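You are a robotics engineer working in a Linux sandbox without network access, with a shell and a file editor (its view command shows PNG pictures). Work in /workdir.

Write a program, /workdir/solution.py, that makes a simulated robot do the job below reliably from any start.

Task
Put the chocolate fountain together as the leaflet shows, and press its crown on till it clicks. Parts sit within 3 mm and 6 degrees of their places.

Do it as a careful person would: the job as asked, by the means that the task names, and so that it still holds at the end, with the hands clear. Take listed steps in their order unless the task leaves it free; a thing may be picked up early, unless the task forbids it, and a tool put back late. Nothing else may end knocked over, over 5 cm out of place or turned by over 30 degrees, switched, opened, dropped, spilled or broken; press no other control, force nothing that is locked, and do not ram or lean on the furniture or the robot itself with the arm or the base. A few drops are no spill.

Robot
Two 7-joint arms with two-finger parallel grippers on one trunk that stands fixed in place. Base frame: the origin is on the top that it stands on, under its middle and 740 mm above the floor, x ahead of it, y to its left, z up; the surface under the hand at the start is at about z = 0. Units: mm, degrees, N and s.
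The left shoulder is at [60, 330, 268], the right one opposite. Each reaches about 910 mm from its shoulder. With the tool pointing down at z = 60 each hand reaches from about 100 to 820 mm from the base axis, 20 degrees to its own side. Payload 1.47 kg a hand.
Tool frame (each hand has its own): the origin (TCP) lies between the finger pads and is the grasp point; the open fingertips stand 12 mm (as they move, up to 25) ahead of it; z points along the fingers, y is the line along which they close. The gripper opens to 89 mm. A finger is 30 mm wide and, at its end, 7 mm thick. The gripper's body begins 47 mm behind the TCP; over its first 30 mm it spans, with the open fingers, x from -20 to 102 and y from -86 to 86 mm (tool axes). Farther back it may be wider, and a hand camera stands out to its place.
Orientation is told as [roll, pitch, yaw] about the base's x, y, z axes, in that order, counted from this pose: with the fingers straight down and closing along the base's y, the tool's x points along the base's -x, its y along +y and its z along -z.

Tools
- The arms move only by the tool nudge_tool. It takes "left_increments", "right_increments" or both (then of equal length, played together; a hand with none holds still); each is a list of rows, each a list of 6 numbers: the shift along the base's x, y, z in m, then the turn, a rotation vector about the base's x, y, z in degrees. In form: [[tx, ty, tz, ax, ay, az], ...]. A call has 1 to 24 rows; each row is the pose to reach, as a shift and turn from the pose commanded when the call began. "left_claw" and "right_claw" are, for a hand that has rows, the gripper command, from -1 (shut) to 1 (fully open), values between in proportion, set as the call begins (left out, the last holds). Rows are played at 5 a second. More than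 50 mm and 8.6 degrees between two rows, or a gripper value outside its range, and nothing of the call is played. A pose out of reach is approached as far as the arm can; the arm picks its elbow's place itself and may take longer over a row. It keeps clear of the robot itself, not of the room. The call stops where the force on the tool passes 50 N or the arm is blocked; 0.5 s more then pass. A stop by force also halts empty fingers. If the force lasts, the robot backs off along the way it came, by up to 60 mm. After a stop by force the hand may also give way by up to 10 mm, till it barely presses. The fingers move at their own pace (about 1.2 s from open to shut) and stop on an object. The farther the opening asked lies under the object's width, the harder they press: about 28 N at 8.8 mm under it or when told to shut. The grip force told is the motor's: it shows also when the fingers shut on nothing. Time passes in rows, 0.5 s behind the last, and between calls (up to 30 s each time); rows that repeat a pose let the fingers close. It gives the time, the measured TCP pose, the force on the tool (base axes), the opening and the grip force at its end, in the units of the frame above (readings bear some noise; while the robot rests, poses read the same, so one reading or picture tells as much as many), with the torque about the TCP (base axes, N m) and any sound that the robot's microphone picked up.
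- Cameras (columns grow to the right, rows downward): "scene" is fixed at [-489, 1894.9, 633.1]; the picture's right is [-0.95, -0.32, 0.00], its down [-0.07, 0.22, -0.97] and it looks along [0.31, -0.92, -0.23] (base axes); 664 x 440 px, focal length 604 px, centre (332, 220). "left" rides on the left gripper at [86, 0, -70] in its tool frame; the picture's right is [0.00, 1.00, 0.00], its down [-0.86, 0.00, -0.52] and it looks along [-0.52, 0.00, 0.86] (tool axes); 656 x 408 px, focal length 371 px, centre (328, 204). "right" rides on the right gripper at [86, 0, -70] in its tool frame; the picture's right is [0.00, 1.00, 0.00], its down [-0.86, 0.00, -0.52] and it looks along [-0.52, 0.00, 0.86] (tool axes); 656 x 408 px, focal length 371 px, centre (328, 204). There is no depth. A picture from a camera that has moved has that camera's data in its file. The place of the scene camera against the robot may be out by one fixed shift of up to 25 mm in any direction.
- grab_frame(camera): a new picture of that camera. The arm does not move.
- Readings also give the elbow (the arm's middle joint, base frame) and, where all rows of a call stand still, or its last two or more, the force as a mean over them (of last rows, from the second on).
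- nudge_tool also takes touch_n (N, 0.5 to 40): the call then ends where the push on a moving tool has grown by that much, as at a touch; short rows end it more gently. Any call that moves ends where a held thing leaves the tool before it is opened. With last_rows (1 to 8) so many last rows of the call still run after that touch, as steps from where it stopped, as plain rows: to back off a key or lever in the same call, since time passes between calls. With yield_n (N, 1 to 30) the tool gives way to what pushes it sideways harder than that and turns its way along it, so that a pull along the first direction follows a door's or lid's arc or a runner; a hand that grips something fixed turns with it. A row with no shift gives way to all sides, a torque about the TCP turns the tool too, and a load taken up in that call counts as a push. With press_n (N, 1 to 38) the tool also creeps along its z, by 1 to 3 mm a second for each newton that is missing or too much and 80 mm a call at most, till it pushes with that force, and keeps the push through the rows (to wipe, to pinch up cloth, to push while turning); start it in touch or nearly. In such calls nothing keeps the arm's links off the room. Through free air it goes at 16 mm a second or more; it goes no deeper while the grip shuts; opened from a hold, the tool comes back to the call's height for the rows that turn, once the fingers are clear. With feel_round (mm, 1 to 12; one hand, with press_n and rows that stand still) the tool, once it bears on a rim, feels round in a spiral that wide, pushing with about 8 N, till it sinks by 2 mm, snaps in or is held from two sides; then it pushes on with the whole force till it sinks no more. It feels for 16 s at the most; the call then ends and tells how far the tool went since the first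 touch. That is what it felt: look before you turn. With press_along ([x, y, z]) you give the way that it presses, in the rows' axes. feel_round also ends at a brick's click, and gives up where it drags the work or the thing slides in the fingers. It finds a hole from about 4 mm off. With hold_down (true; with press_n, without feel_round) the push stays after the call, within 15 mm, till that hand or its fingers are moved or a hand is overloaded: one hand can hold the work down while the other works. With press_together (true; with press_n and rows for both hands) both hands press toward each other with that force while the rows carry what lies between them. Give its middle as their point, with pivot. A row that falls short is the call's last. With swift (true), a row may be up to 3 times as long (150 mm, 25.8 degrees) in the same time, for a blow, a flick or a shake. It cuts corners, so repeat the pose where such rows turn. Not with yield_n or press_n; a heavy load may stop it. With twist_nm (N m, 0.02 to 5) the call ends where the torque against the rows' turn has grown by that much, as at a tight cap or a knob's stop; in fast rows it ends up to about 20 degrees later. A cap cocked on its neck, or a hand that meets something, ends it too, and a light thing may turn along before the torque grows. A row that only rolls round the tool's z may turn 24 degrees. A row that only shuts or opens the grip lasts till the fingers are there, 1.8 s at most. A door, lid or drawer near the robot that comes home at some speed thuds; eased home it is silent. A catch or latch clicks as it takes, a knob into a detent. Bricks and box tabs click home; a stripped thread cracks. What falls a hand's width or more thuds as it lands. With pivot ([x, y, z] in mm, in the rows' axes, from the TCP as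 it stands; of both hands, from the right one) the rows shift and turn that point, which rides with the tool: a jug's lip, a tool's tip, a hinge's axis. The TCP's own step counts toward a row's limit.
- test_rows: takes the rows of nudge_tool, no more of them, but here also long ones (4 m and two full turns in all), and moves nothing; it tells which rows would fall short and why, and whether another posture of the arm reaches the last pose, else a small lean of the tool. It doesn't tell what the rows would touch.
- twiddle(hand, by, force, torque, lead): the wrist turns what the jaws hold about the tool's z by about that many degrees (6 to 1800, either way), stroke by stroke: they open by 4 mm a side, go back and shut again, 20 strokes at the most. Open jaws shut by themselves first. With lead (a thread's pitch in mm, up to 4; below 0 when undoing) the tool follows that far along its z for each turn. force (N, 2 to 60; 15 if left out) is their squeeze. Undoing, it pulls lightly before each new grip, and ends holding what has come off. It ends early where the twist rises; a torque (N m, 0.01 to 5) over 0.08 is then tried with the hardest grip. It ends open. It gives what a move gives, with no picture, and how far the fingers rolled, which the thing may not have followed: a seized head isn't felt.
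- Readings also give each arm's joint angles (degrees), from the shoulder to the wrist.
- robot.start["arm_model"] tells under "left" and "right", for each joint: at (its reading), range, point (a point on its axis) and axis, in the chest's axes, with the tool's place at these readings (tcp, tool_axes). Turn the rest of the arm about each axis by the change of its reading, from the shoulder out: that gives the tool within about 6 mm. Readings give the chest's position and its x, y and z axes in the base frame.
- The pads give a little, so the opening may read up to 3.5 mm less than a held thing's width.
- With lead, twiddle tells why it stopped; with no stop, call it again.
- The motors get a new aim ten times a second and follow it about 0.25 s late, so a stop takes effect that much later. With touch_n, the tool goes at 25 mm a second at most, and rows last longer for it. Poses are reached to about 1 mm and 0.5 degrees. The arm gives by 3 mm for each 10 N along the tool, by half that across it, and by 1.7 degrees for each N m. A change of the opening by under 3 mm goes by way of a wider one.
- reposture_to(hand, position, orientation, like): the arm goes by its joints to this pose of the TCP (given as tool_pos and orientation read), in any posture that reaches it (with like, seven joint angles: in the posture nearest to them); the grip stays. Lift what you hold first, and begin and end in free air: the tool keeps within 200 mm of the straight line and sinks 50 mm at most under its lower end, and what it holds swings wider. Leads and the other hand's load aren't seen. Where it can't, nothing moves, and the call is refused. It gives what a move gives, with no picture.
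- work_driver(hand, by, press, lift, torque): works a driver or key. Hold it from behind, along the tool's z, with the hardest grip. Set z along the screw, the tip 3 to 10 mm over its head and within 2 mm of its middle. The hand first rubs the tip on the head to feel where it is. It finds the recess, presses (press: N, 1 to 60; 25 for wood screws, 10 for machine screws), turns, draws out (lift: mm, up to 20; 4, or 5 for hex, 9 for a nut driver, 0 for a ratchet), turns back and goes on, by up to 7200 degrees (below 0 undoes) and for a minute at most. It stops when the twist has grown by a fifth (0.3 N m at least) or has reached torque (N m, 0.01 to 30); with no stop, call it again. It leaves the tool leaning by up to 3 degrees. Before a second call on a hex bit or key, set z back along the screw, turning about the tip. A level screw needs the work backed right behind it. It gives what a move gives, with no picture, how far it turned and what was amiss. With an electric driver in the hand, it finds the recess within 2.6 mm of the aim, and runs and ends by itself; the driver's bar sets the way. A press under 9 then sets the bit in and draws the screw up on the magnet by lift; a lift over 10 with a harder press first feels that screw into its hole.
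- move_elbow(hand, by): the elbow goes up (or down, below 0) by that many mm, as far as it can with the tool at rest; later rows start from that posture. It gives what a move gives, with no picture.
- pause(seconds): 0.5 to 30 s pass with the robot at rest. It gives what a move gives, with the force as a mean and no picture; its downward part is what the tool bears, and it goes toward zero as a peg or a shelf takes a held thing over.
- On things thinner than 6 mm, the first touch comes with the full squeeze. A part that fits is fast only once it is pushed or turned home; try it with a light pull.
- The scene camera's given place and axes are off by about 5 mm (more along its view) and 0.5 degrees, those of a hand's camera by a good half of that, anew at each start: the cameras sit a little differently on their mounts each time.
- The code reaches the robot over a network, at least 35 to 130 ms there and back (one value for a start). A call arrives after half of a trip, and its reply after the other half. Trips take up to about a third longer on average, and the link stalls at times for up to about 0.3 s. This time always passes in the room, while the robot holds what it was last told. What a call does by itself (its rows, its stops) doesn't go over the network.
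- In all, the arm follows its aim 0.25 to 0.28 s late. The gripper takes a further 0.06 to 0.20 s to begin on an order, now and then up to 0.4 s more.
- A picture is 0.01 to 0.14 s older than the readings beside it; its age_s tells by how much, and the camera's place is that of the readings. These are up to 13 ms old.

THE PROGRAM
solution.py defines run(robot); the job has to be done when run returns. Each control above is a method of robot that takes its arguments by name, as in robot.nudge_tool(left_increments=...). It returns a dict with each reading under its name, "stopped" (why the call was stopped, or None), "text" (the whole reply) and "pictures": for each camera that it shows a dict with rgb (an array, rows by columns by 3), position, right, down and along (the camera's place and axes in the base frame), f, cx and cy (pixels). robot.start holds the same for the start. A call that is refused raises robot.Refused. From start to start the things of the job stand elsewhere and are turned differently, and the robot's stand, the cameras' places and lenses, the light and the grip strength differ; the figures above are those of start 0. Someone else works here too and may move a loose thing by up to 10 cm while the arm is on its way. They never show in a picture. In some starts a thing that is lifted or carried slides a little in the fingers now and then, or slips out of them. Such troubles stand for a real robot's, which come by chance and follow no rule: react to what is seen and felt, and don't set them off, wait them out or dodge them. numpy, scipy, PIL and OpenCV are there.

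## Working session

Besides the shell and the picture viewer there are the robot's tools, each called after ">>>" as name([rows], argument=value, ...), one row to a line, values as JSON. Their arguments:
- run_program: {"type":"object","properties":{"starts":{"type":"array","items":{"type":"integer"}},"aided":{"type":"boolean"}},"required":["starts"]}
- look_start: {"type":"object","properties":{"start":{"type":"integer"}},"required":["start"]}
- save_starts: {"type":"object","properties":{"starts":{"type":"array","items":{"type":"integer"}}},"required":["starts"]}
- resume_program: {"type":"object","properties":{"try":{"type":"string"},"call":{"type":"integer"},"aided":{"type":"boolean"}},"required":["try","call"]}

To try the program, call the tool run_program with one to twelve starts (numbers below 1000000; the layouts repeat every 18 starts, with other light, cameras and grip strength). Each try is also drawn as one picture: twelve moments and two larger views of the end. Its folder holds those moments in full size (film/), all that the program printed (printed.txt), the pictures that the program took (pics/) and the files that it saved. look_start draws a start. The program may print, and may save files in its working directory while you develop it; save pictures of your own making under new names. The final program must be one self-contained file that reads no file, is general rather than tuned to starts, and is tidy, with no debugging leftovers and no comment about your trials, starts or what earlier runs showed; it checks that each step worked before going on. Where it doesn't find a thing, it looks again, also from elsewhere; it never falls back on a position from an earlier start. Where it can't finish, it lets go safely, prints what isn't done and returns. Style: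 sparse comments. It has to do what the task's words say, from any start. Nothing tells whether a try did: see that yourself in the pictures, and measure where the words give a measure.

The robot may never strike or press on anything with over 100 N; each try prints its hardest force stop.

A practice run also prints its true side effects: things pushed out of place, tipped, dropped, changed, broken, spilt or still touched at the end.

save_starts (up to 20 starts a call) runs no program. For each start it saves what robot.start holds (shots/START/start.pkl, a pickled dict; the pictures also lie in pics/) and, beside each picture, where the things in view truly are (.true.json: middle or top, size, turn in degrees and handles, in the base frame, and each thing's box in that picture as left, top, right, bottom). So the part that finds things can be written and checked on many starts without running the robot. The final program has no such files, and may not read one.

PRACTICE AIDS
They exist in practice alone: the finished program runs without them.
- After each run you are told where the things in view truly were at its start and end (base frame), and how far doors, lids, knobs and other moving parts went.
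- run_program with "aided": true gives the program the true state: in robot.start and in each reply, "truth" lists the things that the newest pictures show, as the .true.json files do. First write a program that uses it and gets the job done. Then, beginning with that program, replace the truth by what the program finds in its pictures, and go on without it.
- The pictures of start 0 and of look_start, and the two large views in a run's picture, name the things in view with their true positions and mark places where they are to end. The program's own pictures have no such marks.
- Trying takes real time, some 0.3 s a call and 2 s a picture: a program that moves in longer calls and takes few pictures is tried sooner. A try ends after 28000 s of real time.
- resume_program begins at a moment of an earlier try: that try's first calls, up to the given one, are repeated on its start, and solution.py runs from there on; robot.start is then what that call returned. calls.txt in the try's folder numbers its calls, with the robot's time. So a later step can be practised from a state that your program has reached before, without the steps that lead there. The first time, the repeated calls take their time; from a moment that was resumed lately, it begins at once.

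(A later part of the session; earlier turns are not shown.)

```bash
cd /workdir; cat dev/p5_job.py; cat dev/x_aid.py dev/x_log.py dev/fake.py
```

```text
# --------------------------------------------------------------------- job

class Grip:
    """How a part is held and fitted. A hold is a lean, a point on the pads (tool x, and mm behind
    the fingertips) and that point's height on the part. Heights of the part's foot over the bench:
    hover (clear of the fountain), tight (where the close fit begins) and seat."""

    def __init__(self, width, holds, hover, tight, seat):
        self.width, self.holds = width, holds
        self.hover, self.tight, self.seat = hover, tight, seat
        self.opening = width + 26

    def tools(self, part, hold):
        """The tool poses, all round the part, that take it by this hold."""
        lean, x, inset, height = hold
        pad = np.array([x, 0, tip_reach(self.width) - inset])
        return [part @ Pose(UP * height - axes @ pad, axes)
                for axes in (attitude(yaw, lean) for yaw in YAWS)]


# Leaning, the hand lets the column pass between its palm and its camera.
COLLAR_HOLD = (-42, -6, 2, 31)
GRIPS = {
    "basin": Grip(26, [(0, 0, 0, 5.5)], 120, 90, 56),
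    "auger": Grip(10, [(0, 0, 0, 128.5)], 125, 90, 74),
    "column": Grip(34, [(0, 0, 0, 115), (-30, -2, 14, 133)], 255, 200, 60),
    "large tier": Grip(53, [COLLAR_HOLD], 245, 106, 90),
    "medium tier": Grip(47, [COLLAR_HOLD], 245, 150, 122),
    "small tier": Grip(41, [COLLAR_HOLD], 245, 190, 152),
    "crown": Grip(54, [(-44, -7, 9, 27.5)], 255, 206, 197),
}
SURVEY = [("right", 300, -330, (150, 165, 180, 195, 210)), ("left", 250, 100, (75, 90, 105, 120)),
          ("left", 300, 350, (165, 180, 195, 210)), ("right", 250, -110, (240, 255, 270, 285))]
APPROACH = 80.0
SURE = 0.35
PROBES = [(0, 0), (0, 0)] + [(r * np.cos(a), r * np.sin(a)) for r, n in ((1.4, 4), (2.6, 6))
                             for a in np.linspace(0, 2 * np.pi, n, endpoint=False) + r]


class Job(Cell):
    def __init__(self, robot):
        super().__init__(robot)
        self.stack = ["base"]
        self.shares = {}

    def spot(self, shots, part, reach):
        """Measures a standing part that is near where it was; None if it is not there."""
        step = 1.5 * min(shot.scale(part.middle) for shot in shots)
        others = self.things()
        found = search(shots, part, others, level_grid(reach, max(step, reach / 30)),
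                       any_phase=True)
        found, share, count = fit(shots, found, others, freedom(part, up=2.0, tilt=1.0))
        return found if share > SURE and count > 30 else None

    def watch(self, hand, name, reach=25.0):
        """Looks at a part till it is seen to stand still. Returns the last picture."""
        seen = None
        for _ in range(8):
            shot = self.look(hand)
            before, seen = seen, self.spot([shot], self.parts[name], reach)
            if seen:
                self.parts[name] = seen
                if before and np.linalg.norm(seen.middle - before.middle) < 1:
                    return shot
            elif not self.find([shot], [name]) and not before and _ > 1:
                break
            self.call("pause", seconds=0.5)
        del self.parts[name]
        raise Trouble(f"the {name} is not where it was")

    def learn(self, hand, name, shots):
        """Refines a camera's mount, and the part, by close pictures of a part that stood still."""
        sighting = Sighting(self.parts[name], shots, self.things())
        self.sightings[hand].append(sighting)
        calibrate(self.mounts[hand], self.sightings[hand], (4.0, 2.5, 1.5))
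        self.parts[name] = sighting.part

    # Taking a part

    def centre(self):
        return self.parts[self.stack[-1]].place * [1, 1, 0]

    def seat_entries(self, hand, load):
        grip = GRIPS[load.name]
        seats = [Pose(self.centre() + UP * grip.seat, turn(2, yaw)) @ load.inverse() for yaw in YAWS]
        return self.entries(hand, seats, grip.hover - grip.seat,
                            self.space(hand, grip.opening, self.stack, alone=True),
                            twist=load.name == "auger")

    def reach_for(self, name):
        """Brings the best suited hand over a part. Returns the hand and its hold on the part."""
        part, grip = self.parts[name], GRIPS[name]
        if part.tilt < 2:
            part = Pose(part.place, None, name)
        choices = []
        for hand, (rank, hold) in itertools.product(HANDS, enumerate(grip.holds)):
            tools = grip.tools(part, hold)
            taking = self.entries(hand, tools, APPROACH,
                                  self.space(hand, grip.opening, [name], alone=True))
            if np.isfinite(taking[1]).any():
                placing = self.seat_entries(hand, tools[0].inverse() @ part)[1]
                choices.append((taking[1].min() + placing.min(initial=np.inf) + rank,
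                                hand, hold, taking))
        cost, hand, hold, taking = min(choices, key=lambda c: c[0], default=(np.inf,) * 4)
        if not np.isfinite(cost):
            raise Trouble(f"no hand can take the {name} to the fountain")
        self.arrive(hand, *taking)
        self.set_fingers(hand, grip.opening)
        return hand, hold

    def grasp_pose(self, hand, name, hold):
        """The tool pose for a hold that is nearest to the tool's attitude."""
        part = self.parts[name]
        part = Pose(part.place, None, name) if part.tilt < 2 else part
        facing = part.axes.T @ self.tool(hand).axes[:, 1]
        yaw = np.degrees(np.arctan2(-facing[0], facing[1]))
        return GRIPS[name].tools(part.moved(spin=part.axes[:, 2] * yaw), hold)[0]

    def take(self, name):
        grip = GRIPS[name]
        for _ in range(4):
            planned = self.parts[name].middle
            hand, hold = self.reach_for(name)
            high = self.watch(hand, name)
            if np.linalg.norm(self.parts[name].middle - planned) < 15:
                break
        else:
            raise Trouble(f"the {name} does not stay put")
        seen = self.parts[name].middle
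        goal = self.grasp_pose(hand, name, hold)
        self.glide(hand, goal.moved(UP * 40), 12)
        low = self.watch(hand, name)
        if np.linalg.norm(self.parts[name].middle - seen) > 5:
            raise Trouble(f"the {name} has moved")
        if len(self.sightings[hand]) < 16:
            self.learn(hand, name, [high, low])
        goal = self.grasp_pose(hand, name, hold)
        if self.glide(hand, goal, 4, touch=5):
            if np.linalg.norm(self.tool(hand).place - goal.place) > 4:
                raise Trouble(f"the fingers met something on the way to the {name}")
            self.rise(hand, 1.0)
        there = self.spot([self.look(hand)], self.parts[name], 8)
        if there and np.linalg.norm(there.middle - self.parts[name].middle) > 5:
            raise Trouble(f"the {name} has moved")
        self.set_fingers(hand, 0)
        if abs(self.gap(hand) - grip.width) > 4:
            self.set_fingers(hand, grip.opening)
            raise Trouble(f"the fingers missed the {name}")
        self.loads[hand] = self.tool(hand).inverse() @ self.parts.pop(name)
        self.shares[hand] = 1.0
        self.check_load(hand, self.look(hand))
        self.rise(hand, APPROACH, 12)
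        return hand

    def check_load(self, hand, shot):
        """Measures how the part sits in the fingers."""
        part, others = self.held(hand), list(self.parts.values())
        twists = freedom(part, across=3.0, up=3.0, tilt=2.0)
        found, share, _ = fit([shot], part, others, twists)
        if share < 0.8 * self.shares[hand]:
            x, y, _ = shot.tool.axes.T
            none, level = np.zeros(3), np.cross(y, part.axes[:, 2])
            pivot = part.local(shot.tool.at(15))[2]
            slid = search([shot], part, others, grid((np.r_[level, none], 4, 0.8),
                                                     (np.r_[part.axes[:, 2], none], 14, 1.0),
                                                     (np.r_[none, y], 9, 1.0)), pivot)
            found, share = max((found, share), fit([shot], slid, others, twists)[:2],
                               key=lambda f: f[1])
        if share > SURE:
            self.loads[hand], self.shares[hand] = shot.tool.inverse() @ found, share

    # Fitting a part

    def carry(self, hand, centre, height, pace=25.0, touch=None):
        """Moves the held part, upright, to a height over a point."""
        part = self.held(hand)
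        upright = part.moved(spin=unit(np.cross(part.axes[:, 2], UP)) * part.tilt)
        goal = Pose(centre + UP * height, upright.axes) @ self.loads[hand].inverse()
        return self.glide(hand, goal, pace, touch)

    def shift_stack(self, part):
        """Notes where a part of the fountain has been seen; the others go with it."""
        shift = (part.place - self.parts[part.name].place) * [1, 1, 0]
        for name in self.stack:
            self.parts[name] = self.parts[name].moved(shift)

    def inspect_base(self, hand):
        """Measures the base from two sides with a free hand."""
        shots, yaws = [], YAWS
        for distance, leans in ((230, (-31, -15)), (150, (-31, -15))):
            seen = self.parts["base"].place
            self.go(hand, viewpoints(self.parts["base"].at(70), [distance], leans, yaws))
            shots.append(self.watch(hand, "base"))
            facing = self.tool(hand).axes[:, 1]
            yaw = np.degrees(np.arctan2(-facing[0], facing[1]))
            yaws = [y for y in YAWS if abs(wrap(y - yaw)) > 55]
        if np.linalg.norm(self.parts["base"].place - seen) > 6:
            raise Trouble("the base has moved")
        self.learn(hand, "base", shots)

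    def bring(self, hand):
        """Brings the held part over the fountain."""
        postures, costs, passing = self.seat_entries(hand, self.loads[hand])
        if self.loads[hand].name == "basin" and np.isfinite(costs).any():
            needed = self.balls(hand, passing[np.argmin(costs + self.effort(hand, postures))])
            self.park(other(hand), needed, viewpoints(self.parts["base"].at(40), (330, 420), (10, 25)))
        self.arrive(hand, postures, costs, passing)

    def aim(self, hand):
        """Measures the held part and the fountain under it, and lines the two up."""
        name = self.loads[hand].name
        for _ in range(5):
            shot = self.look(hand)
            self.check_load(hand, shot)
            if name == "basin":
                seen = self.spot([self.look(other(hand))], self.parts["base"], 12)
                if not seen or np.linalg.norm((seen.place - self.centre())[:2]) > 4:
                    raise Trouble("the base has moved")
            else:
                mark = self.parts["column" if "column" in self.stack else "basin"]
                others = self.things()
                seen = search([shot], mark, others, level_grid(14, 0.7))
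                seen, share, _ = fit([shot], seen, others, freedom(mark))
                if share < SURE:
                    raise Trouble("the fountain has moved")
                self.shift_stack(seen)
            part = self.held(hand)
            if np.linalg.norm((part.place - self.centre())[:2]) < 2 and part.tilt < 1.5:
                return
            self.carry(hand, self.centre(), GRIPS[name].hover - 10, 6)
        raise Trouble(f"the {name} cannot be lined up")

    def foot(self, hand):
        return self.held(hand).place[2]

    def insert(self, hand):
        name = self.loads[hand].name
        grip = GRIPS[name]
        for count, probe in enumerate(PROBES):
            self.aim(hand)
            centre = self.centre() + (*probe, 0)
            if name == "auger":
                self.swivel(hand, 55 if count % 2 else -55)
            if not self.carry(hand, centre, grip.tight + 8, 5, touch=4):
                self.carry(hand, centre, grip.seat - 4, 2 if grip.tight - grip.seat < 40 else 4, touch=3)
            if name == "auger" and self.foot(hand) < grip.tight + 2:
                self.engage(hand, -1 if count % 2 else 1)
            if self.foot(hand) < grip.seat + 2.5:
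                return
            self.rise(hand, grip.hover - 10 - self.foot(hand), 10)
        raise Trouble(f"the {name} does not go on")

    def swivel(self, hand, angle, pace=5.0, **options):
        """Turns the held part about its upright axis."""
        pivot = self.held(hand).place - self.tool(hand).place
        count = int(abs(angle) / pace) + 1
        rows = [(0, 0, 0, 0, 0, angle * k / count) for k in range(1, count + 1)]
        return self.nudge(hand, rows, pivot=pivot.tolist(), **options)

    def engage(self, hand, way):
        """Turns the auger on the drive till its socket takes the square, and lowers it."""
        grip = GRIPS["auger"]
        for _ in range(2):
            if self.swivel(hand, way * 55, 3.0, press_n=4, twist_nm=0.08):
                break
        if self.foot(hand) < grip.tight - 5:
            self.swivel(hand, -way * 8, 3.0)
            self.glide(hand, self.tool(hand).moved(UP * (grip.seat - 4 - self.foot(hand))), 2, touch=3)

    def release(self, hand):
        part = self.held(hand)
        del self.loads[hand]
        self.parts[part.name] = part
        self.set_fingers(hand, GRIPS[part.name].opening)
        top = max(p.at(p.shape.height)[2] for p in [part] + [self.parts[n] for n in self.stack])
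        self.rise(hand, top + 60 - self.tool(hand).place[2], 15)

    def add(self, name):
        hand = next(iter(self.loads), None) or self.take(name)
        if name == "basin":
            self.inspect_base(other(hand))
        self.bring(hand)
        self.insert(hand)
        if name == "crown" and not self.clicked:
            self.glide(hand, self.tool(hand).moved(-5 * UP), 0.7, touch=10)
        self.release(hand)
        seen = self.spot([self.look(hand)], self.parts[name], 4)
        self.parts[name] = Pose(self.centre() + UP * GRIPS[name].seat, self.parts[name].axes, name)
        self.stack.append(name)

    def back_off(self):
        for hand in HANDS:
            if self.tool(hand).place[2] < 260:
                self.rise(hand, 70, 12)

    def survey(self):
        shots = {hand: [] for hand in HANDS}
        for hand, side in zip(HANDS, (1, -1)):
            self.set_fingers(hand, 89)
        for hand, x, y, yaws in SURVEY:
            self.go(hand, viewpoints(np.array([x, y, 0.0]), [440], [-31], yaws))
            shots[hand].append(self.look(hand))
        self.find(sum(shots.values(), []), list(SHAPES))
        for hand in HANDS:
            for part in self.parts.values():
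                showing = [s for s in shots[hand] if s.shows(part.middle[None])[0]]
                if showing:
                    self.sightings[hand].append(Sighting(part, showing, self.things()))
            calibrate(self.mounts[hand], self.sightings[hand], (6.0, 4.0, 3.0, 2.0, 1.5))
        for name, part in self.parts.items():
            self.parts[name] = self.spot(sum(shots.values(), []), part, 5) or part

    def assemble(self):
        self.survey()
        for name in GRIPS:
            for attempt in range(5):
                try:
                    missing = [n for n in ("base", name) if n not in [p.name for p in self.things()]]
                    if missing:
                        self.hunt(missing)
                    self.add(name)
                    break
                except Trouble as trouble:
                    print(f"{name}: {trouble}")
                    self.back_off()
            else:
                raise Trouble(f"the {name} could not be fitted")


def run(robot):
    job = Job(robot)
    try:
        job.assemble()
    except Trouble as trouble:
        print(f"Not done: {trouble}.")

def _find(self,shots,names):
    ok=True
    for n in names:
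        t=_true(n)
        if t is None: print('no truth',n); ok=False; continue
        print('AID',n,t)
        if t['tilt']>10: raise SystemExit('tipped')
        p=Pose([*t['centre'][:2],t['centre'][2]-SHAPES[n].height/2],None,n)
        self.parts[n]=search(shots,p,[],level_grid(3,1),any_phase=True) if n=='auger' else p
    return ok
def _hunt(self,names):
    o=self.robot.grab_frame(camera='scene'); TRUTH.update({t['name']:t for t in o['truth']})
    self.find([self.look('left')],names)
Job.find=_find; Job.hunt=_hunt


import pickle,time,sys
np.set_printoptions(precision=1,suppress=True,linewidth=200)
TRUTH={}
def _true(n):
    for k,t in TRUTH.items():
        if n in k and 'tray' not in k: return t
def _tp(n):
    t=_true(n); return None if t is None else (t['centre'],t['tilt'],t['yaw'])
_D=[0]; _N=[0]
def _fmt(a):
    if isinstance(a,Pose): return f'{a.name or ""}{a.place.round(1).tolist()}t{a.tilt:.1f}'
    if isinstance(a,(str,int,bool)) or a is None: return str(a)
    if isinstance(a,float): return f'{a:.1f}'
    if isinstance(a,np.ndarray) and a.size<4: return str(a.round(1).tolist())
    return '.'
def _wrap(cls,name):
    f=getattr(cls,name)
    def g(self,*a,**k):
        print('  '*_D[0]+f'[{self.reading["time"]:.0f}] {name}('+','.join(_fmt(x) for x in a)+')'); _D[0]+=1; t0=time.process_time()
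        try: return f(self,*a,**k)
        finally:
            _D[0]-=1
            if time.process_time()-t0>4 and _D[0]>0: print('  '*_D[0]+f'  ({name} cpu {time.process_time()-t0:.1f})')
    setattr(cls,name,g)
for _n in 'survey add take reach_for watch learn inspect_base bring aim insert engage release back_off park hunt press_crown set_down'.split():
    if hasattr(Job,_n): _wrap(Job,_n)
_call=Cell.call
def call(self,control,**k):
    old=self.reading
    try: return _call(self,control,**k)
    except self.robot.Refused as e: print('REFUSED',e); raise
    finally:
        r=self.reading
        if r is not old and control!='pause':
            h=k.get('hand') or ('left' if 'left_increments' in k else 'right')
            ex=' | '.join(l for l in r['text'].split('chest axes')[1].split('\n')[1:] if not l.startswith('stopped'))
            st=(r['stopped'] or '').replace('the force on the tool changed by as much as was asked','TOUCH').split('; the commanded')[0]
            print('  '*_D[0]+f'{control[:3]} {h[0]}',r[h+'_tool_pos'],r[h+'_orientation'],'F',r[h+'_ft_force'],'gap',r[h+'_finger_gap'],
                  (np.round(r[h+'_joint angles']).astype(int).tolist() if control[0]=='r' else ''),(f'foot {self.held(h).place.round(1)}' if h in self.loads else ''),('Tz %.2f'%r[h+'_wrist_torque'][2] if 'pivot' in k else ''),st,ex)
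Cell.call=call
_look=Cell.look
def look(self,hand):
    grab=self.robot.grab_frame; box={}
    class R:
        def grab_frame(_,**k): box['o']=grab(**k); return box['o']
    real=self.robot; self.robot=R()
    try: shot=_look(self,hand)
    finally: self.robot=real
    now={t['name']:t for t in box['o'].get('truth') or []}; TRUTH.update(now); _N[0]+=1; shot.n=_N[0]
    tag=sys._getframe(1).f_code.co_name
    pickle.dump(dict(box['o']['pictures'][hand],cam=hand,truth=dict(TRUTH),fresh=list(now),read={k:v for k,v in self.reading.items() if k not in('pictures','truth')},mount=self.mounts[hand].copy(),
        things=[(p.name,p.place,p.axes) for p in self.things()],held=[l.name for l in self.loads.values()]),open('%03d_%s.pkl'%(_N[0],tag),'wb'))
    return shot
Cell.look=look
_fit=fit
def fit(shots,part,*a,**k):
    o=_fit(shots,part,*a,**k); t=_true(part.name); tag=sys._getframe(1).f_code.co_name
    if tag in ('spot','check_load','aim','seated'):
        print('  '*_D[0]+f'~{tag} #{shots[-1].n}',_fmt(o[0]),f'share {o[1]:.2f} n {o[2]}',*(('err',o[0].middle-t['centre'],'tilt',t['tilt'],'yaw',t['yaw']) if t else ()))
    return o
_cal=calibrate
def calibrate(mount,*a):
    _cal(mount,*a); print('  '*_D[0]+'mount',[round(float(v),2) for v in mount])
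calibrate
import pickle,json,sys,time,glob
for f in sorted(glob.glob('/workdir/dev/p[0-9]*.py')): exec(open(f).read())
np.set_printoptions(precision=1,suppress=True,linewidth=200)
class Fake:
    class Refused(Exception): pass
    def __init__(s,n):
        s.start=pickle.load(open(f'/workdir/shots/{n}/start.pkl','rb')); s.arms={h:Arm(h,s.start) for h in HANDS}
        s.q={h:np.array(s.start[h+'_joint angles']) for h in HANDS}; s.gap={h:89. for h in HANDS}; s.n=0; s.job=None
    def read(s):
        r=dict(stopped=None,text='',time=0)
        for h in HANDS:
            p,a=s.arms[h].tool(s.q[h]); r[h+'_tool_pos']=p[0]; r[h+'_orientation']=Rotation.from_matrix(a[0]@TOOL_DOWN).as_euler('xyz',degrees=True)
            r[h+'_joint angles']=s.q[h]; r[h+'_finger_gap']=s.gap[h]
        return r
    def reposture_to(s,hand,like,**k): s.q[hand]=np.array(like); s.n+=1; return s.read()
    def pause(s,**k): return s.read()
    def nudge_tool(s,**k):
        for h in HANDS:
            if h+'_claw' in k: s.gap[h]=(k[h+'_claw']+1)*44.5 or s.width
            if h+'_increments' in k:
                r=np.array(k[h+'_increments'][-1]); p,a=s.arms[h].tool(s.q[h])
                q=s.arms[h].follow(s.q[h],p[0]+r[:3]*1000,from_vector(r[3:])@a[0],6)[0,-1]
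                if s.arms[h].slack(q)<2: print('  !! limit',h,q)
                else: s.q[h]=q
        return s.read()
def layout(n):
    T={}
    for c in ('scene','left','right'):
        for t in json.load(open(f'/workdir/shots/{n}/pics/000_{c}.true.json'))['things']: T[t['name']]=t
    P={}
    for m in SHAPES:
        for k,t in T.items():
            if m in k and 'tray' not in k: P[m]=Pose([*t['centre'][:2],t['foot_top_z'][0]],None,m)
    P.setdefault('column',Pose([160,380,0],None,'column'))
    return P
class J(Job):
    def look(s,h): return None
    def watch(s,h,n,*a): return None
    def learn(s,*a): pass
    def spot(s,shots,p,r): return p
    def check_load(s,*a): pass
    def aim(s,h): pass
    def engage(s,h,w): s.swivel(h,55);s.swivel(h,55)
    def survey(s):
        for hand, x, y, yaws in SURVEY: s.go(hand, viewpoints(np.array([x, y, 0.0]), [440], [-31], yaws))
        s.parts=s.P
    def take(s,n):
        s.robot.width=GRIPS[n].width; h=super().take(n); s.log.append(f'{n[:4]}:{h[0]}'); return h
    def travel(s,h,Q,c):
        n=s.robot.n; super().travel(h,Q,c)
        if s.robot.n-n>1: s.log.append(f'via{s.robot.n-n-1}')
    def arrive(s,h,Q,c,p=None):
        if p is not None and len(c): s.log.append(f'{c.min():.1f}')
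        super().arrive(h,Q,c,p)
    def park(s,h,*a): s.log.append('P'+h[0]); super().park(h,*a)
def trial(n,seed):
    r=Fake(n); j=J(r); j.P=layout(n); j.log=[]; t0=time.time()
    if seed:
        g=np.random.default_rng(seed*100+n)
        for m in ['base',g.choice([k for k in j.P if k not in('auger','base')])]:
            for _ in range(200):
                a=g.random()*6.28; p=j.P[m].moved(np.array([np.cos(a),np.sin(a),0])*g.uniform(50,100)); R=SHAPES[m].radius+(14 if m=='base' else 0)
                obs=[(q.place[:2],q.shape.radius) for k,q in j.P.items() if k!=m]+[((0,0),75),((60,330),70),((60,-330),70)]
                if all(np.linalg.norm(p.place[:2]-c)>R+rr+3 for c,rr in obs) and 30<p.place[0]<490-R and p.place[1]>-560: j.P[m]=p; j.log.append(f'{m}{p.place[:2]}'); break
    try: j.assemble(); ok='ok'
    except Trouble as e: ok='FAIL '+str(e)
    print(n,seed,ok,f'{time.time()-t0:.0f}s moves {r.n}',' '.join(j.log),flush=True)
if __name__=='__main__':
    for n in eval(sys.argv[1]): trial(n,int(sys.argv[2]))
```

```bash
cd /workdir; cat tab.py; python tab.py 2>&1 | head -150
```

```text
import json,pickle,numpy as np
from PIL import Image
for s in range(18):
    t=json.load(open(f'shots/{s}/pics/000_scene.true.json'))
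    d=pickle.load(open(f'shots/{s}/start.pkl','rb'))
    print('---',s,'L',d['left_tool_pos'],'R',d['right_tool_pos'],'scene',d['pictures']['scene']['position'],d['pictures']['scene']['f'],d['pictures']['scene']['rgb'].shape, d['pictures']['left']['f'],d['pictures']['left']['rgb'].shape, d['arm_model']['left']['point'][0], d['chest position'])
    for th in t['things']:
        print('   ',th['name'],th['centre'],th.get('size'),th.get('yaw'),th.get('tilt'),th.get('foot_top_z',th.get('top_z')))
ims=[Image.fromarray(pickle.load(open(f'shots/{s}/start.pkl','rb'))['pictures']['scene']['rgb']) for s in range(18)]
for k in range(2):
    M=Image.new('RGB',(664*3,440*3))
    for i in range(9): M.paste(ims[k*9+i],((i%3)*664,(i//3)*440))
    M.save(f'pics/m{k}.png')
--- 0 L [462.7, -0.3, 289.9] R [549.9, -330.5, 289.9] scene [-489.  1894.9  633.1] 604.4 (440, 664, 3) 370.8 (408, 656, 3) [60.0, 330.0, 0.0] [0.2, 0.0, 267.9]
    fountain base [275.0, -73.0, 45.0] [144.0, 144.0, 90.0] -136.0 0 [0.0, 90.0]
    fountain basin [385.0, 190.0, 23.0] [172.0, 172.0, 37.0] 90.0 0 [4.0, 41.0]
    auger [253.0, 110.0, 81.0] [24.0, 24.0, 146.0] 90.0 0 [8.0, 154.0]
    fountain column [168.0, 302.0, 73.0] [52.0, 52.0, 146.0] -125.0 0 [0.0, 146.0]
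    large tier [403.0, -320.0, 23.0] [128.0, 128.0, 38.0] 90.0 0 [4.0, 42.0]
    medium tier [277.0, -417.0, 23.0] [104.0, 104.0, 38.0] 90.0 0 [4.0, 42.0]
    small tier [76.0, -130.0, 19.0] [82.0, 82.0, 38.0] 7.0 0 [0.0, 38.0]
    fountain crown [248.0, -533.0, 14.0] [54.0, 54.0, 28.0] 54.0 0 [0.0, 28.0]
    fountain leaflet [610.0, -97.0, 133.0] [420.0, 193.0, 265.0] -88.0 0 [0.0, 265.0]
    orange t-shirt [618.0, -503.0, 36.0] None None None 126.0
    tier tray [345.0, -365.0, 6.0] [260.0, 280.0, 12.0] -90.0 0 [0.0, 12.0]
    basin tray [345.0, 185.0, 12.0] [260.0, 280.0, 23.0] -90.0 0 [0.0, 23.0]
    green t-shirt [612.0, 317.0, 32.0] None None None 112.0
--- 1 L [405.2, 224.1, 305.5] R [375.6, -111.0, 366.9] scene [ -10.9  233.6 1121.5] 573.7 (440, 664, 3) 370.8 (408, 656, 3) [60.0, 330.0, 0.0] [0.0, 0.3, 267.9]
    fountain base [311.0, 64.0, 45.0] [144.0, 144.0, 90.0] 15.0 0 [0.0, 90.0]
    fountain basin [355.0, 315.0, 23.0] [172.0, 172.0, 37.0] 88.0 0 [4.0, 41.0]
    auger [221.0, 240.0, 81.0] [24.0, 24.0, 146.0] 88.0 0 [8.0, 154.0]
    fountain column [232.0, 498.0, 73.0] [52.0, 52.0, 146.0] -15.0 0 [0.0, 146.0]
    large tier [403.0, -170.0, 23.0] [128.0, 128.0, 38.0] 90.0 0 [4.0, 42.0]
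    medium tier [277.0, -267.0, 23.0] [104.0, 104.0, 38.0] 90.0 0 [4.0, 42.0]
    small tier [265.0, -145.0, 23.0] [82.0, 82.0, 38.0] 90.0 0 [4.0, 42.0]
    fountain crown [409.0, -405.0, 14.0] [54.0, 54.0, 28.0] 65.0 0 [0.0, 28.0]
    fountain leaflet [603.0, 85.0, 133.0] [420.0, 193.0, 265.0] -92.0 0 [0.0, 265.0]
    basin tray [315.0, 312.0, 12.0] [260.0, 280.0, 23.0] -92.0 0 [0.0, 23.0]
    tier tray [345.0, -215.0, 6.0] [260.0, 280.0, 12.0] -90.0 0 [0.0, 12.0]
    green t-shirt [612.0, 467.0, 32.0] None None None 112.0
--- 2 L [386.9, 59.7, 316.6] R [447.5, -219.9, 344.5] scene [ -10.9 -176.2 1032.4] 604.4 (440, 664, 3) 370.8 (408, 656, 3) [60.0, 330.0, 0.0] [-0.0, 0.1, 268.0]
    fountain base [237.0, 11.0, 45.0] [144.0, 144.0, 90.0] 8.0 0 [0.0, 90.0]
    fountain basin [354.0, 283.0, 23.0] [172.0, 172.0, 37.0] 100.0 0 [4.0, 41.0]
    auger [237.0, 182.0, 81.0] [24.0, 24.0, 146.0] 100.0 0 [8.0, 154.0]
    fountain column [178.0, 408.0, 73.0] [52.0, 52.0, 146.0] 45.0 0 [0.0, 146.0]
    large tier [403.0, -220.0, 23.0] [128.0, 128.0, 38.0] 90.0 0 [4.0, 42.0]
    medium tier [277.0, -317.0, 23.0] [104.0, 104.0, 38.0] 90.0 0 [4.0, 42.0]
    small tier [265.0, -195.0, 23.0] [82.0, 82.0, 38.0] 90.0 0 [4.0, 42.0]
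    fountain crown [379.0, -345.0, 18.0] [54.0, 54.0, 28.0] 49.0 0 [4.0, 32.0]
    fountain leaflet [611.0, 40.0, 133.0] [420.0, 193.0, 265.0] -88.0 0 [0.0, 265.0]
    tier tray [345.0, -265.0, 6.0] [260.0, 280.0, 12.0] -90.0 0 [0.0, 12.0]
    basin tray [316.0, 271.0, 12.0] [260.0, 280.0, 23.0] -80.0 0 [0.0, 23.0]
    orange t-shirt [618.0, -403.0, 36.0] None None None 126.0
--- 3 L [372.8, 120.2, 330.1] R [336.4, -200.6, 363.9] scene [-116.6   57.9 1077.6] 604.4 (440, 664, 3) 370.8 (408, 656, 3) [60.0, 330.0, 0.0] [0.0, -0.1, 267.9]
    fountain base [340.0, 16.0, 45.0] [144.0, 144.0, 90.0] 21.0 0 [0.0, 90.0]
    fountain basin [375.0, 272.0, 23.0] [172.0, 172.0, 37.0] -85.0 0 [4.0, 41.0]
    auger [253.0, 210.0, 81.0] [24.0, 24.0, 146.0] 90.0 0 [8.0, 154.0]
    large tier [403.0, -220.0, 23.0] [128.0, 128.0, 38.0] 90.0 0 [4.0, 42.0]
    medium tier [277.0, -317.0, 23.0] [104.0, 104.0, 38.0] 90.0 0 [4.0, 42.0]
    small tier [265.0, -195.0, 23.0] [82.0, 82.0, 38.0] 90.0 0 [4.0, 42.0]
    fountain crown [336.0, -461.0, 14.0] [54.0, 54.0, 28.0] -164.0 0 [0.0, 28.0]
    tier tray [345.0, -265.0, 6.0] [260.0, 280.0, 12.0] -90.0 0 [0.0, 12.0]
    basin tray [345.0, 285.0, 12.0] [260.0, 280.0, 23.0] -90.0 0 [0.0, 23.0]
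    fountain leaflet [603.0, -55.0, 133.0] [420.0, 193.0, 265.0] -89.0 0 [0.0, 265.0]
--- 4 L [526.2, 89.9, 362.3] R [350.0, -302.7, 367.2] scene [  -2.9 -266.  1057.3] 447.2 (440, 664, 3) 370.8 (408, 656, 3) [60.0, 330.0, 0.0] [-0.0, -0.1, 268.1]
    fountain base [250.0, -50.0, 45.0] [144.0, 144.0, 90.0] -36.0 0 [0.0, 90.0]
    fountain basin [358.0, 292.0, 23.0] [172.0, 172.0, 37.0] -71.0 1 [3.0, 43.0]
    auger [253.0, 160.0, 81.0] [24.0, 24.0, 146.0] 90.0 0 [8.0, 154.0]
    fountain column [116.0, 233.0, 73.0] [52.0, 52.0, 146.0] 68.0 0 [0.0, 146.0]
    large tier [418.0, -272.0, 23.0] [128.0, 128.0, 38.0] -87.0 0 [4.0, 42.0]
    medium tier [277.0, -367.0, 23.0] [104.0, 104.0, 38.0] 90.0 0 [4.0, 42.0]
    small tier [45.0, -124.0, 19.0] [82.0, 82.0, 38.0] -133.0 0 [0.0, 38.0]
    fountain crown [276.0, -213.0, 18.0] [54.0, 54.0, 28.0] -16.0 0 [4.0, 32.0]
    fountain leaflet [609.0, -10.0, 133.0] [420.0, 193.0, 265.0] -94.0 0 [0.0, 265.0]
    tier tray [345.0, -315.0, 6.0] [260.0, 280.0, 12.0] -90.0 0 [0.0, 12.0]
    basin tray [345.0, 235.0, 12.0] [260.0, 280.0, 23.0] -90.0 0 [0.0, 23.0]
    green t-shirt [611.0, 367.0, 32.0] None None None 112.0
--- 5 L [318.4, -36.1, 370.8] R [394.9, -412.5, 297.6] scene [ -44.7   46.1 1030. ] 540.0 (440, 664, 3) 370.8 (408, 656, 3) [60.0, 330.0, 0.0] [-0.1, 0.0, 268.0]
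    fountain base [264.0, -106.0, 45.0] [144.0, 144.0, 90.0] 61.0 0 [0.0, 90.0]
    fountain basin [364.0, 181.0, 23.0] [172.0, 172.0, 37.0] 88.0 0 [4.0, 41.0]
    auger [230.0, 104.0, 81.0] [24.0, 24.0, 146.0] 88.0 0 [8.0, 154.0]
    fountain column [216.0, 193.0, 77.0] [52.0, 52.0, 146.0] 161.0 0 [4.0, 150.0]
    large tier [403.0, -320.0, 23.0] [128.0, 128.0, 38.0] 90.0 0 [4.0, 42.0]
    medium tier [277.0, -417.0, 23.0] [104.0, 104.0, 38.0] 90.0 0 [4.0, 42.0]
    small tier [265.0, -295.0, 23.0] [82.0, 82.0, 38.0] 90.0 0 [4.0, 42.0]
    fountain crown [345.0, -572.0, 14.0] [54.0, 54.0, 28.0] 164.0 0 [0.0, 28.0]
    tier tray [345.0, -365.0, 6.0] [260.0, 280.0, 12.0] -90.0 0 [0.0, 12.0]
    orange t-shirt [618.0, -503.0, 36.0] None None None 126.0
    fountain leaflet [609.0, -89.0, 133.0] [420.0, 193.0, 265.0] -87.0 0 [0.0, 265.0]
    basin tray [324.0, 177.0, 12.0] [260.0, 280.0, 23.0] -92.0 0 [0.0, 23.0]
--- 6 L [318.1, 39.3, 370.9] R [389.0, -251.1, 345.7] scene [  67.7 -241.2 1076.7] 578.3 (440, 664, 3) 370.8 (408, 656, 3) [60.0, 330.0, 0.0] [-0.1, -0.0, 267.9]
    fountain base [359.0, -32.0, 45.0] [144.0, 144.0, 90.0] 28.0 0 [0.0, 90.0]
    fountain basin [369.0, 200.0, 23.0] [172.0, 172.0, 37.0] -85.0 0 [4.0, 41.0]
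    auger [231.0, 153.0, 81.0] [24.0, 24.0, 146.0] 93.0 0 [8.0, 154.0]
    fountain column [206.0, 301.0, 77.0] [52.0, 52.0, 146.0] 70.0 0 [4.0, 150.0]
    large tier [403.0, -270.0, 23.0] [128.0, 128.0, 38.0] 90.0 0 [4.0, 42.0]
    medium tier [277.0, -367.0, 23.0] [104.0, 104.0, 38.0] 90.0 0 [4.0, 42.0]
    small tier [136.0, -112.0, 19.0] [82.0, 82.0, 38.0] -95.0 0 [0.0, 38.0]
    fountain crown [425.0, -393.0, 18.0] [54.0, 54.0, 28.0] 90.0 0 [4.0, 32.0]
    tier tray [345.0, -315.0, 6.0] [260.0, 280.0, 12.0] -90.0 0 [0.0, 12.0]
    fountain leaflet [600.0, -18.0, 133.0] [420.0, 193.0, 265.0] -89.0 0 [0.0, 265.0]
    basin tray [320.0, 232.0, 12.0] [260.0, 280.0, 23.0] -87.0 0 [0.0, 23.0]
    orange t-shirt [618.0, -453.0, 36.0] None None None 126.0
--- 7 L [461.5, -34.6, 241.1] R [367.9, -424.0, 322.0] scene [  74.   -92.3 1083.5] 498.5 (440, 664, 3) 370.8 (408, 656, 3) [60.0, 330.0, 0.0] [-0.1, 0.1, 267.9]
    fountain base [145.0, -170.0, 45.0] [144.0, 144.0, 90.0] 58.0 0 [0.0, 90.0]
    fountain basin [356.0, 92.0, 23.0] [172.0, 172.0, 37.0] 87.0 0 [4.0, 41.0]
    auger [220.0, 18.0, 81.0] [24.0, 24.0, 146.0] 87.0 0 [8.0, 154.0]
    fountain column [219.0, 117.0, 77.0] [52.0, 52.0, 146.0] -79.0 0 [4.0, 150.0]
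    large tier [379.0, -169.0, 19.0] [128.0, 128.0, 38.0] 48.0 0 [0.0, 38.0]
    medium tier [275.0, -509.0, 23.0] [104.0, 104.0, 38.0] 90.0 0 [4.0, 42.0]
    small tier [262.0, -388.0, 23.0] [82.0, 82.0, 38.0] 90.0 0 [4.0, 42.0]
    fountain crown [385.0, -559.0, 18.0] [54.0, 54.0, 28.0] 33.0 0 [4.0, 32.0]
    fountain leaflet [600.0, -151.0, 133.0] [420.0, 193.0, 265.0] -91.0 0 [0.0, 265.0]
    basin tray [315.0, 88.0, 12.0] [260.0, 280.0, 23.0] -93.0 0 [0.0, 23.0]
    tier tray [343.0, -457.0, 6.0] [260.0, 280.0, 12.0] -90.0 0 [0.0, 12.0]
    green t-shirt [612.0, 217.0, 32.0] None None None 112.0
    orange t-shirt [618.0, -603.0, 36.0] None None None 126.0
--- 8 L [344.0, 309.5, 335.7] R [388.5, -52.5, 340.8] scene [-160.3 -269.3  886.5] 499.1 (440, 664, 3) 370.8 (408, 656, 3) [60.0, 330.0, 0.0] [0.2, 0.1, 268.0]
    fountain base [349.0, 80.0, 45.0] [144.0, 144.0, 90.0] -16.0 0 [0.0, 90.0]
    fountain basin [371.0, 405.0, 23.0] [172.0, 172.0, 37.0] 92.0 0 [4.0, 41.0]
    auger [241.0, 321.0, 81.0] [24.0, 24.0, 146.0] 92.0 0 [8.0, 154.0]
    fountain column [311.0, 224.0, 73.0] [52.0, 52.0, 146.0] 117.0 0 [0.0, 146.0]
    large tier [403.0, -120.0, 23.0] [128.0, 128.0, 38.0] 90.0 0 [4.0, 42.0]
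    medium tier [277.0, -217.0, 23.0] [104.0, 104.0, 38.0] 90.0 0 [4.0, 42.0]
    small tier [102.0, 63.0, 19.0] [82.0, 82.0, 38.0] -93.0 0 [0.0, 38.0]
    fountain crown [63.0, -143.0, 14.0] [54.0, 54.0, 28.0] -65.0 0 [0.0, 28.0]
    basin tray [331.0, 398.0, 12.0] [260.0, 280.0, 23.0] -88.0 0 [0.0, 23.0]
    tier tray [345.0, -165.0, 6.0] [260.0, 280.0, 12.0] -90.0 0 [0.0, 12.0]
    fountain leaflet [613.0, 99.0, 133.0] [420.0, 193.0, 265.0] -92.0 0 [0.0, 265.0]
--- 9 L [382.6, 260.2, 301.2] R [387.4, -57.7, 308.9] scene [ -79.7   87.2 1111.1] 604.4 (440, 664, 3) 370.8 (408, 656, 3) [60.0, 330.0, 0.0] [-0.0, 0.0, 268.2]
    fountain base [193.0, 138.0, 45.0] [144.0, 144.0, 90.0] 170.0 0 [0.0, 90.0]
    fountain basin [365.0, 465.0, 23.0] [172.0, 172.0, 37.0] -172.0 0 [4.0, 42.0]
    auger [235.0, 318.0, 81.0] [24.0, 24.0, 146.0] 96.0 0 [8.0, 154.0]
    fountain column [422.0, 205.0, 73.0] [52.0, 52.0, 146.0] 59.0 0 [0.0, 146.0]
    large tier [377.0, 60.0, 19.0] [128.0, 128.0, 38.0] -159.0 0 [0.0, 38.0]
    medium tier [277.0, -217.0, 23.0] [104.0, 104.0, 38.0] 90.0 0 [4.0, 42.0]
    small tier [366.0, -343.0, 19.0] [82.0, 82.0, 38.0] 45.0 0 [0.0, 38.0]
    fountain crown [164.0, -29.0, 14.0] [54.0, 54.0, 28.0] -91.0 0 [0.0, 28.0]
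    fountain leaflet [610.0, 160.0, 133.0] [420.0, 193.0, 265.0] -87.0 0 [0.0, 265.0]
    tier tray [345.0, -165.0, 6.0] [260.0, 280.0, 12.0] -90.0 0 [0.0, 12.0]
    basin tray [318.0, 403.0, 12.0] [260.0, 280.0, 23.0] -84.0 0 [0.0, 23.0]
    orange t-shirt [618.0, -303.0, 36.0] None None None 126.0
    green t-shirt [612.0, 517.0, 32.0] None None None 112.0
--- 10 L [399.5, 234.2, 363.7] R [358.4, -157.6, 347.7] scene [-114.2   43.1 1098.4] 604.4 (440, 664, 3) 370.8 (408, 656, 3) [60.0, 330.0, 0.0] [-0.0, 0.0, 267.9]
    fountain base [258.0, 43.0, 45.0] [144.0, 144.0, 90.0] -79.0 0 [0.0, 90.0]
    fountain basin [356.0, 349.0, 23.0] [172.0, 172.0, 37.0] 88.0 0 [4.0, 41.0]
    auger [221.0, 275.0, 81.0] [24.0, 24.0, 146.0] 88.0 0 [8.0, 154.0]
    fountain column [265.0, 172.0, 73.0] [52.0, 52.0, 146.0] -89.0 0 [0.0, 146.0]
    large tier [366.0, -166.0, 23.0] [128.0, 128.0, 38.0] 90.0 0 [4.0, 42.0]
    medium tier [224.0, -264.0, 23.0] [104.0, 104.0, 38.0] 66.0 0 [4.0, 42.0]
    small tier [218.0, -128.0, 23.0] [82.0, 82.0, 38.0] -166.0 0 [4.0, 42.0]
    fountain crown [475.0, -414.0, 14.0] [54.0, 54.0, 28.0] 44.0 0 [0.0, 28.0]
    tier tray [308.0, -211.0, 6.0] [260.0, 280.0, 12.0] -90.0 0 [0.0, 12.0]
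    basin tray [316.0, 346.0, 12.0] [260.0, 280.0, 23.0] -92.0 0 [0.0, 23.0]
    fountain leaflet [597.0, 38.0, 133.0] [420.0, 193.0, 265.0] -86.0 0 [0.0, 265.0]
--- 11 L [389.2, 43.8, 319.3] R [473.2, -291.4, 266.3] scene [-136.8 -418.6  860.1] 585.6 (440, 664, 3) 370.8 (408, 656, 3) [60.0, 330.0, 0.0] [0.3, 0.0, 268.0]
    fountain base [170.0, -5.0, 45.0] [144.0, 144.0, 90.0] 139.0 0 [0.0, 90.0]
    fountain basin [321.0, 276.0, 23.0] [172.0, 172.0, 37.0] 95.0 0 [4.0, 41.0]
    auger [196.0, 186.0, 81.0] [24.0, 24.0, 146.0] 95.0 0 [8.0, 154.0]
    fountain column [204.0, 447.0, 73.0] [52.0, 52.0, 146.0] 7.0 0 [0.0, 146.0]
    large tier [353.0, -220.0, 23.0] [128.0, 128.0, 38.0] 90.0 0 [4.0, 42.0]
    medium tier [227.0, -317.0, 23.0] [104.0, 104.0, 38.0] 90.0 0 [4.0, 42.0]
    small tier [215.0, -195.0, 23.0] [82.0, 82.0, 38.0] 90.0 0 [4.0, 42.0]
```

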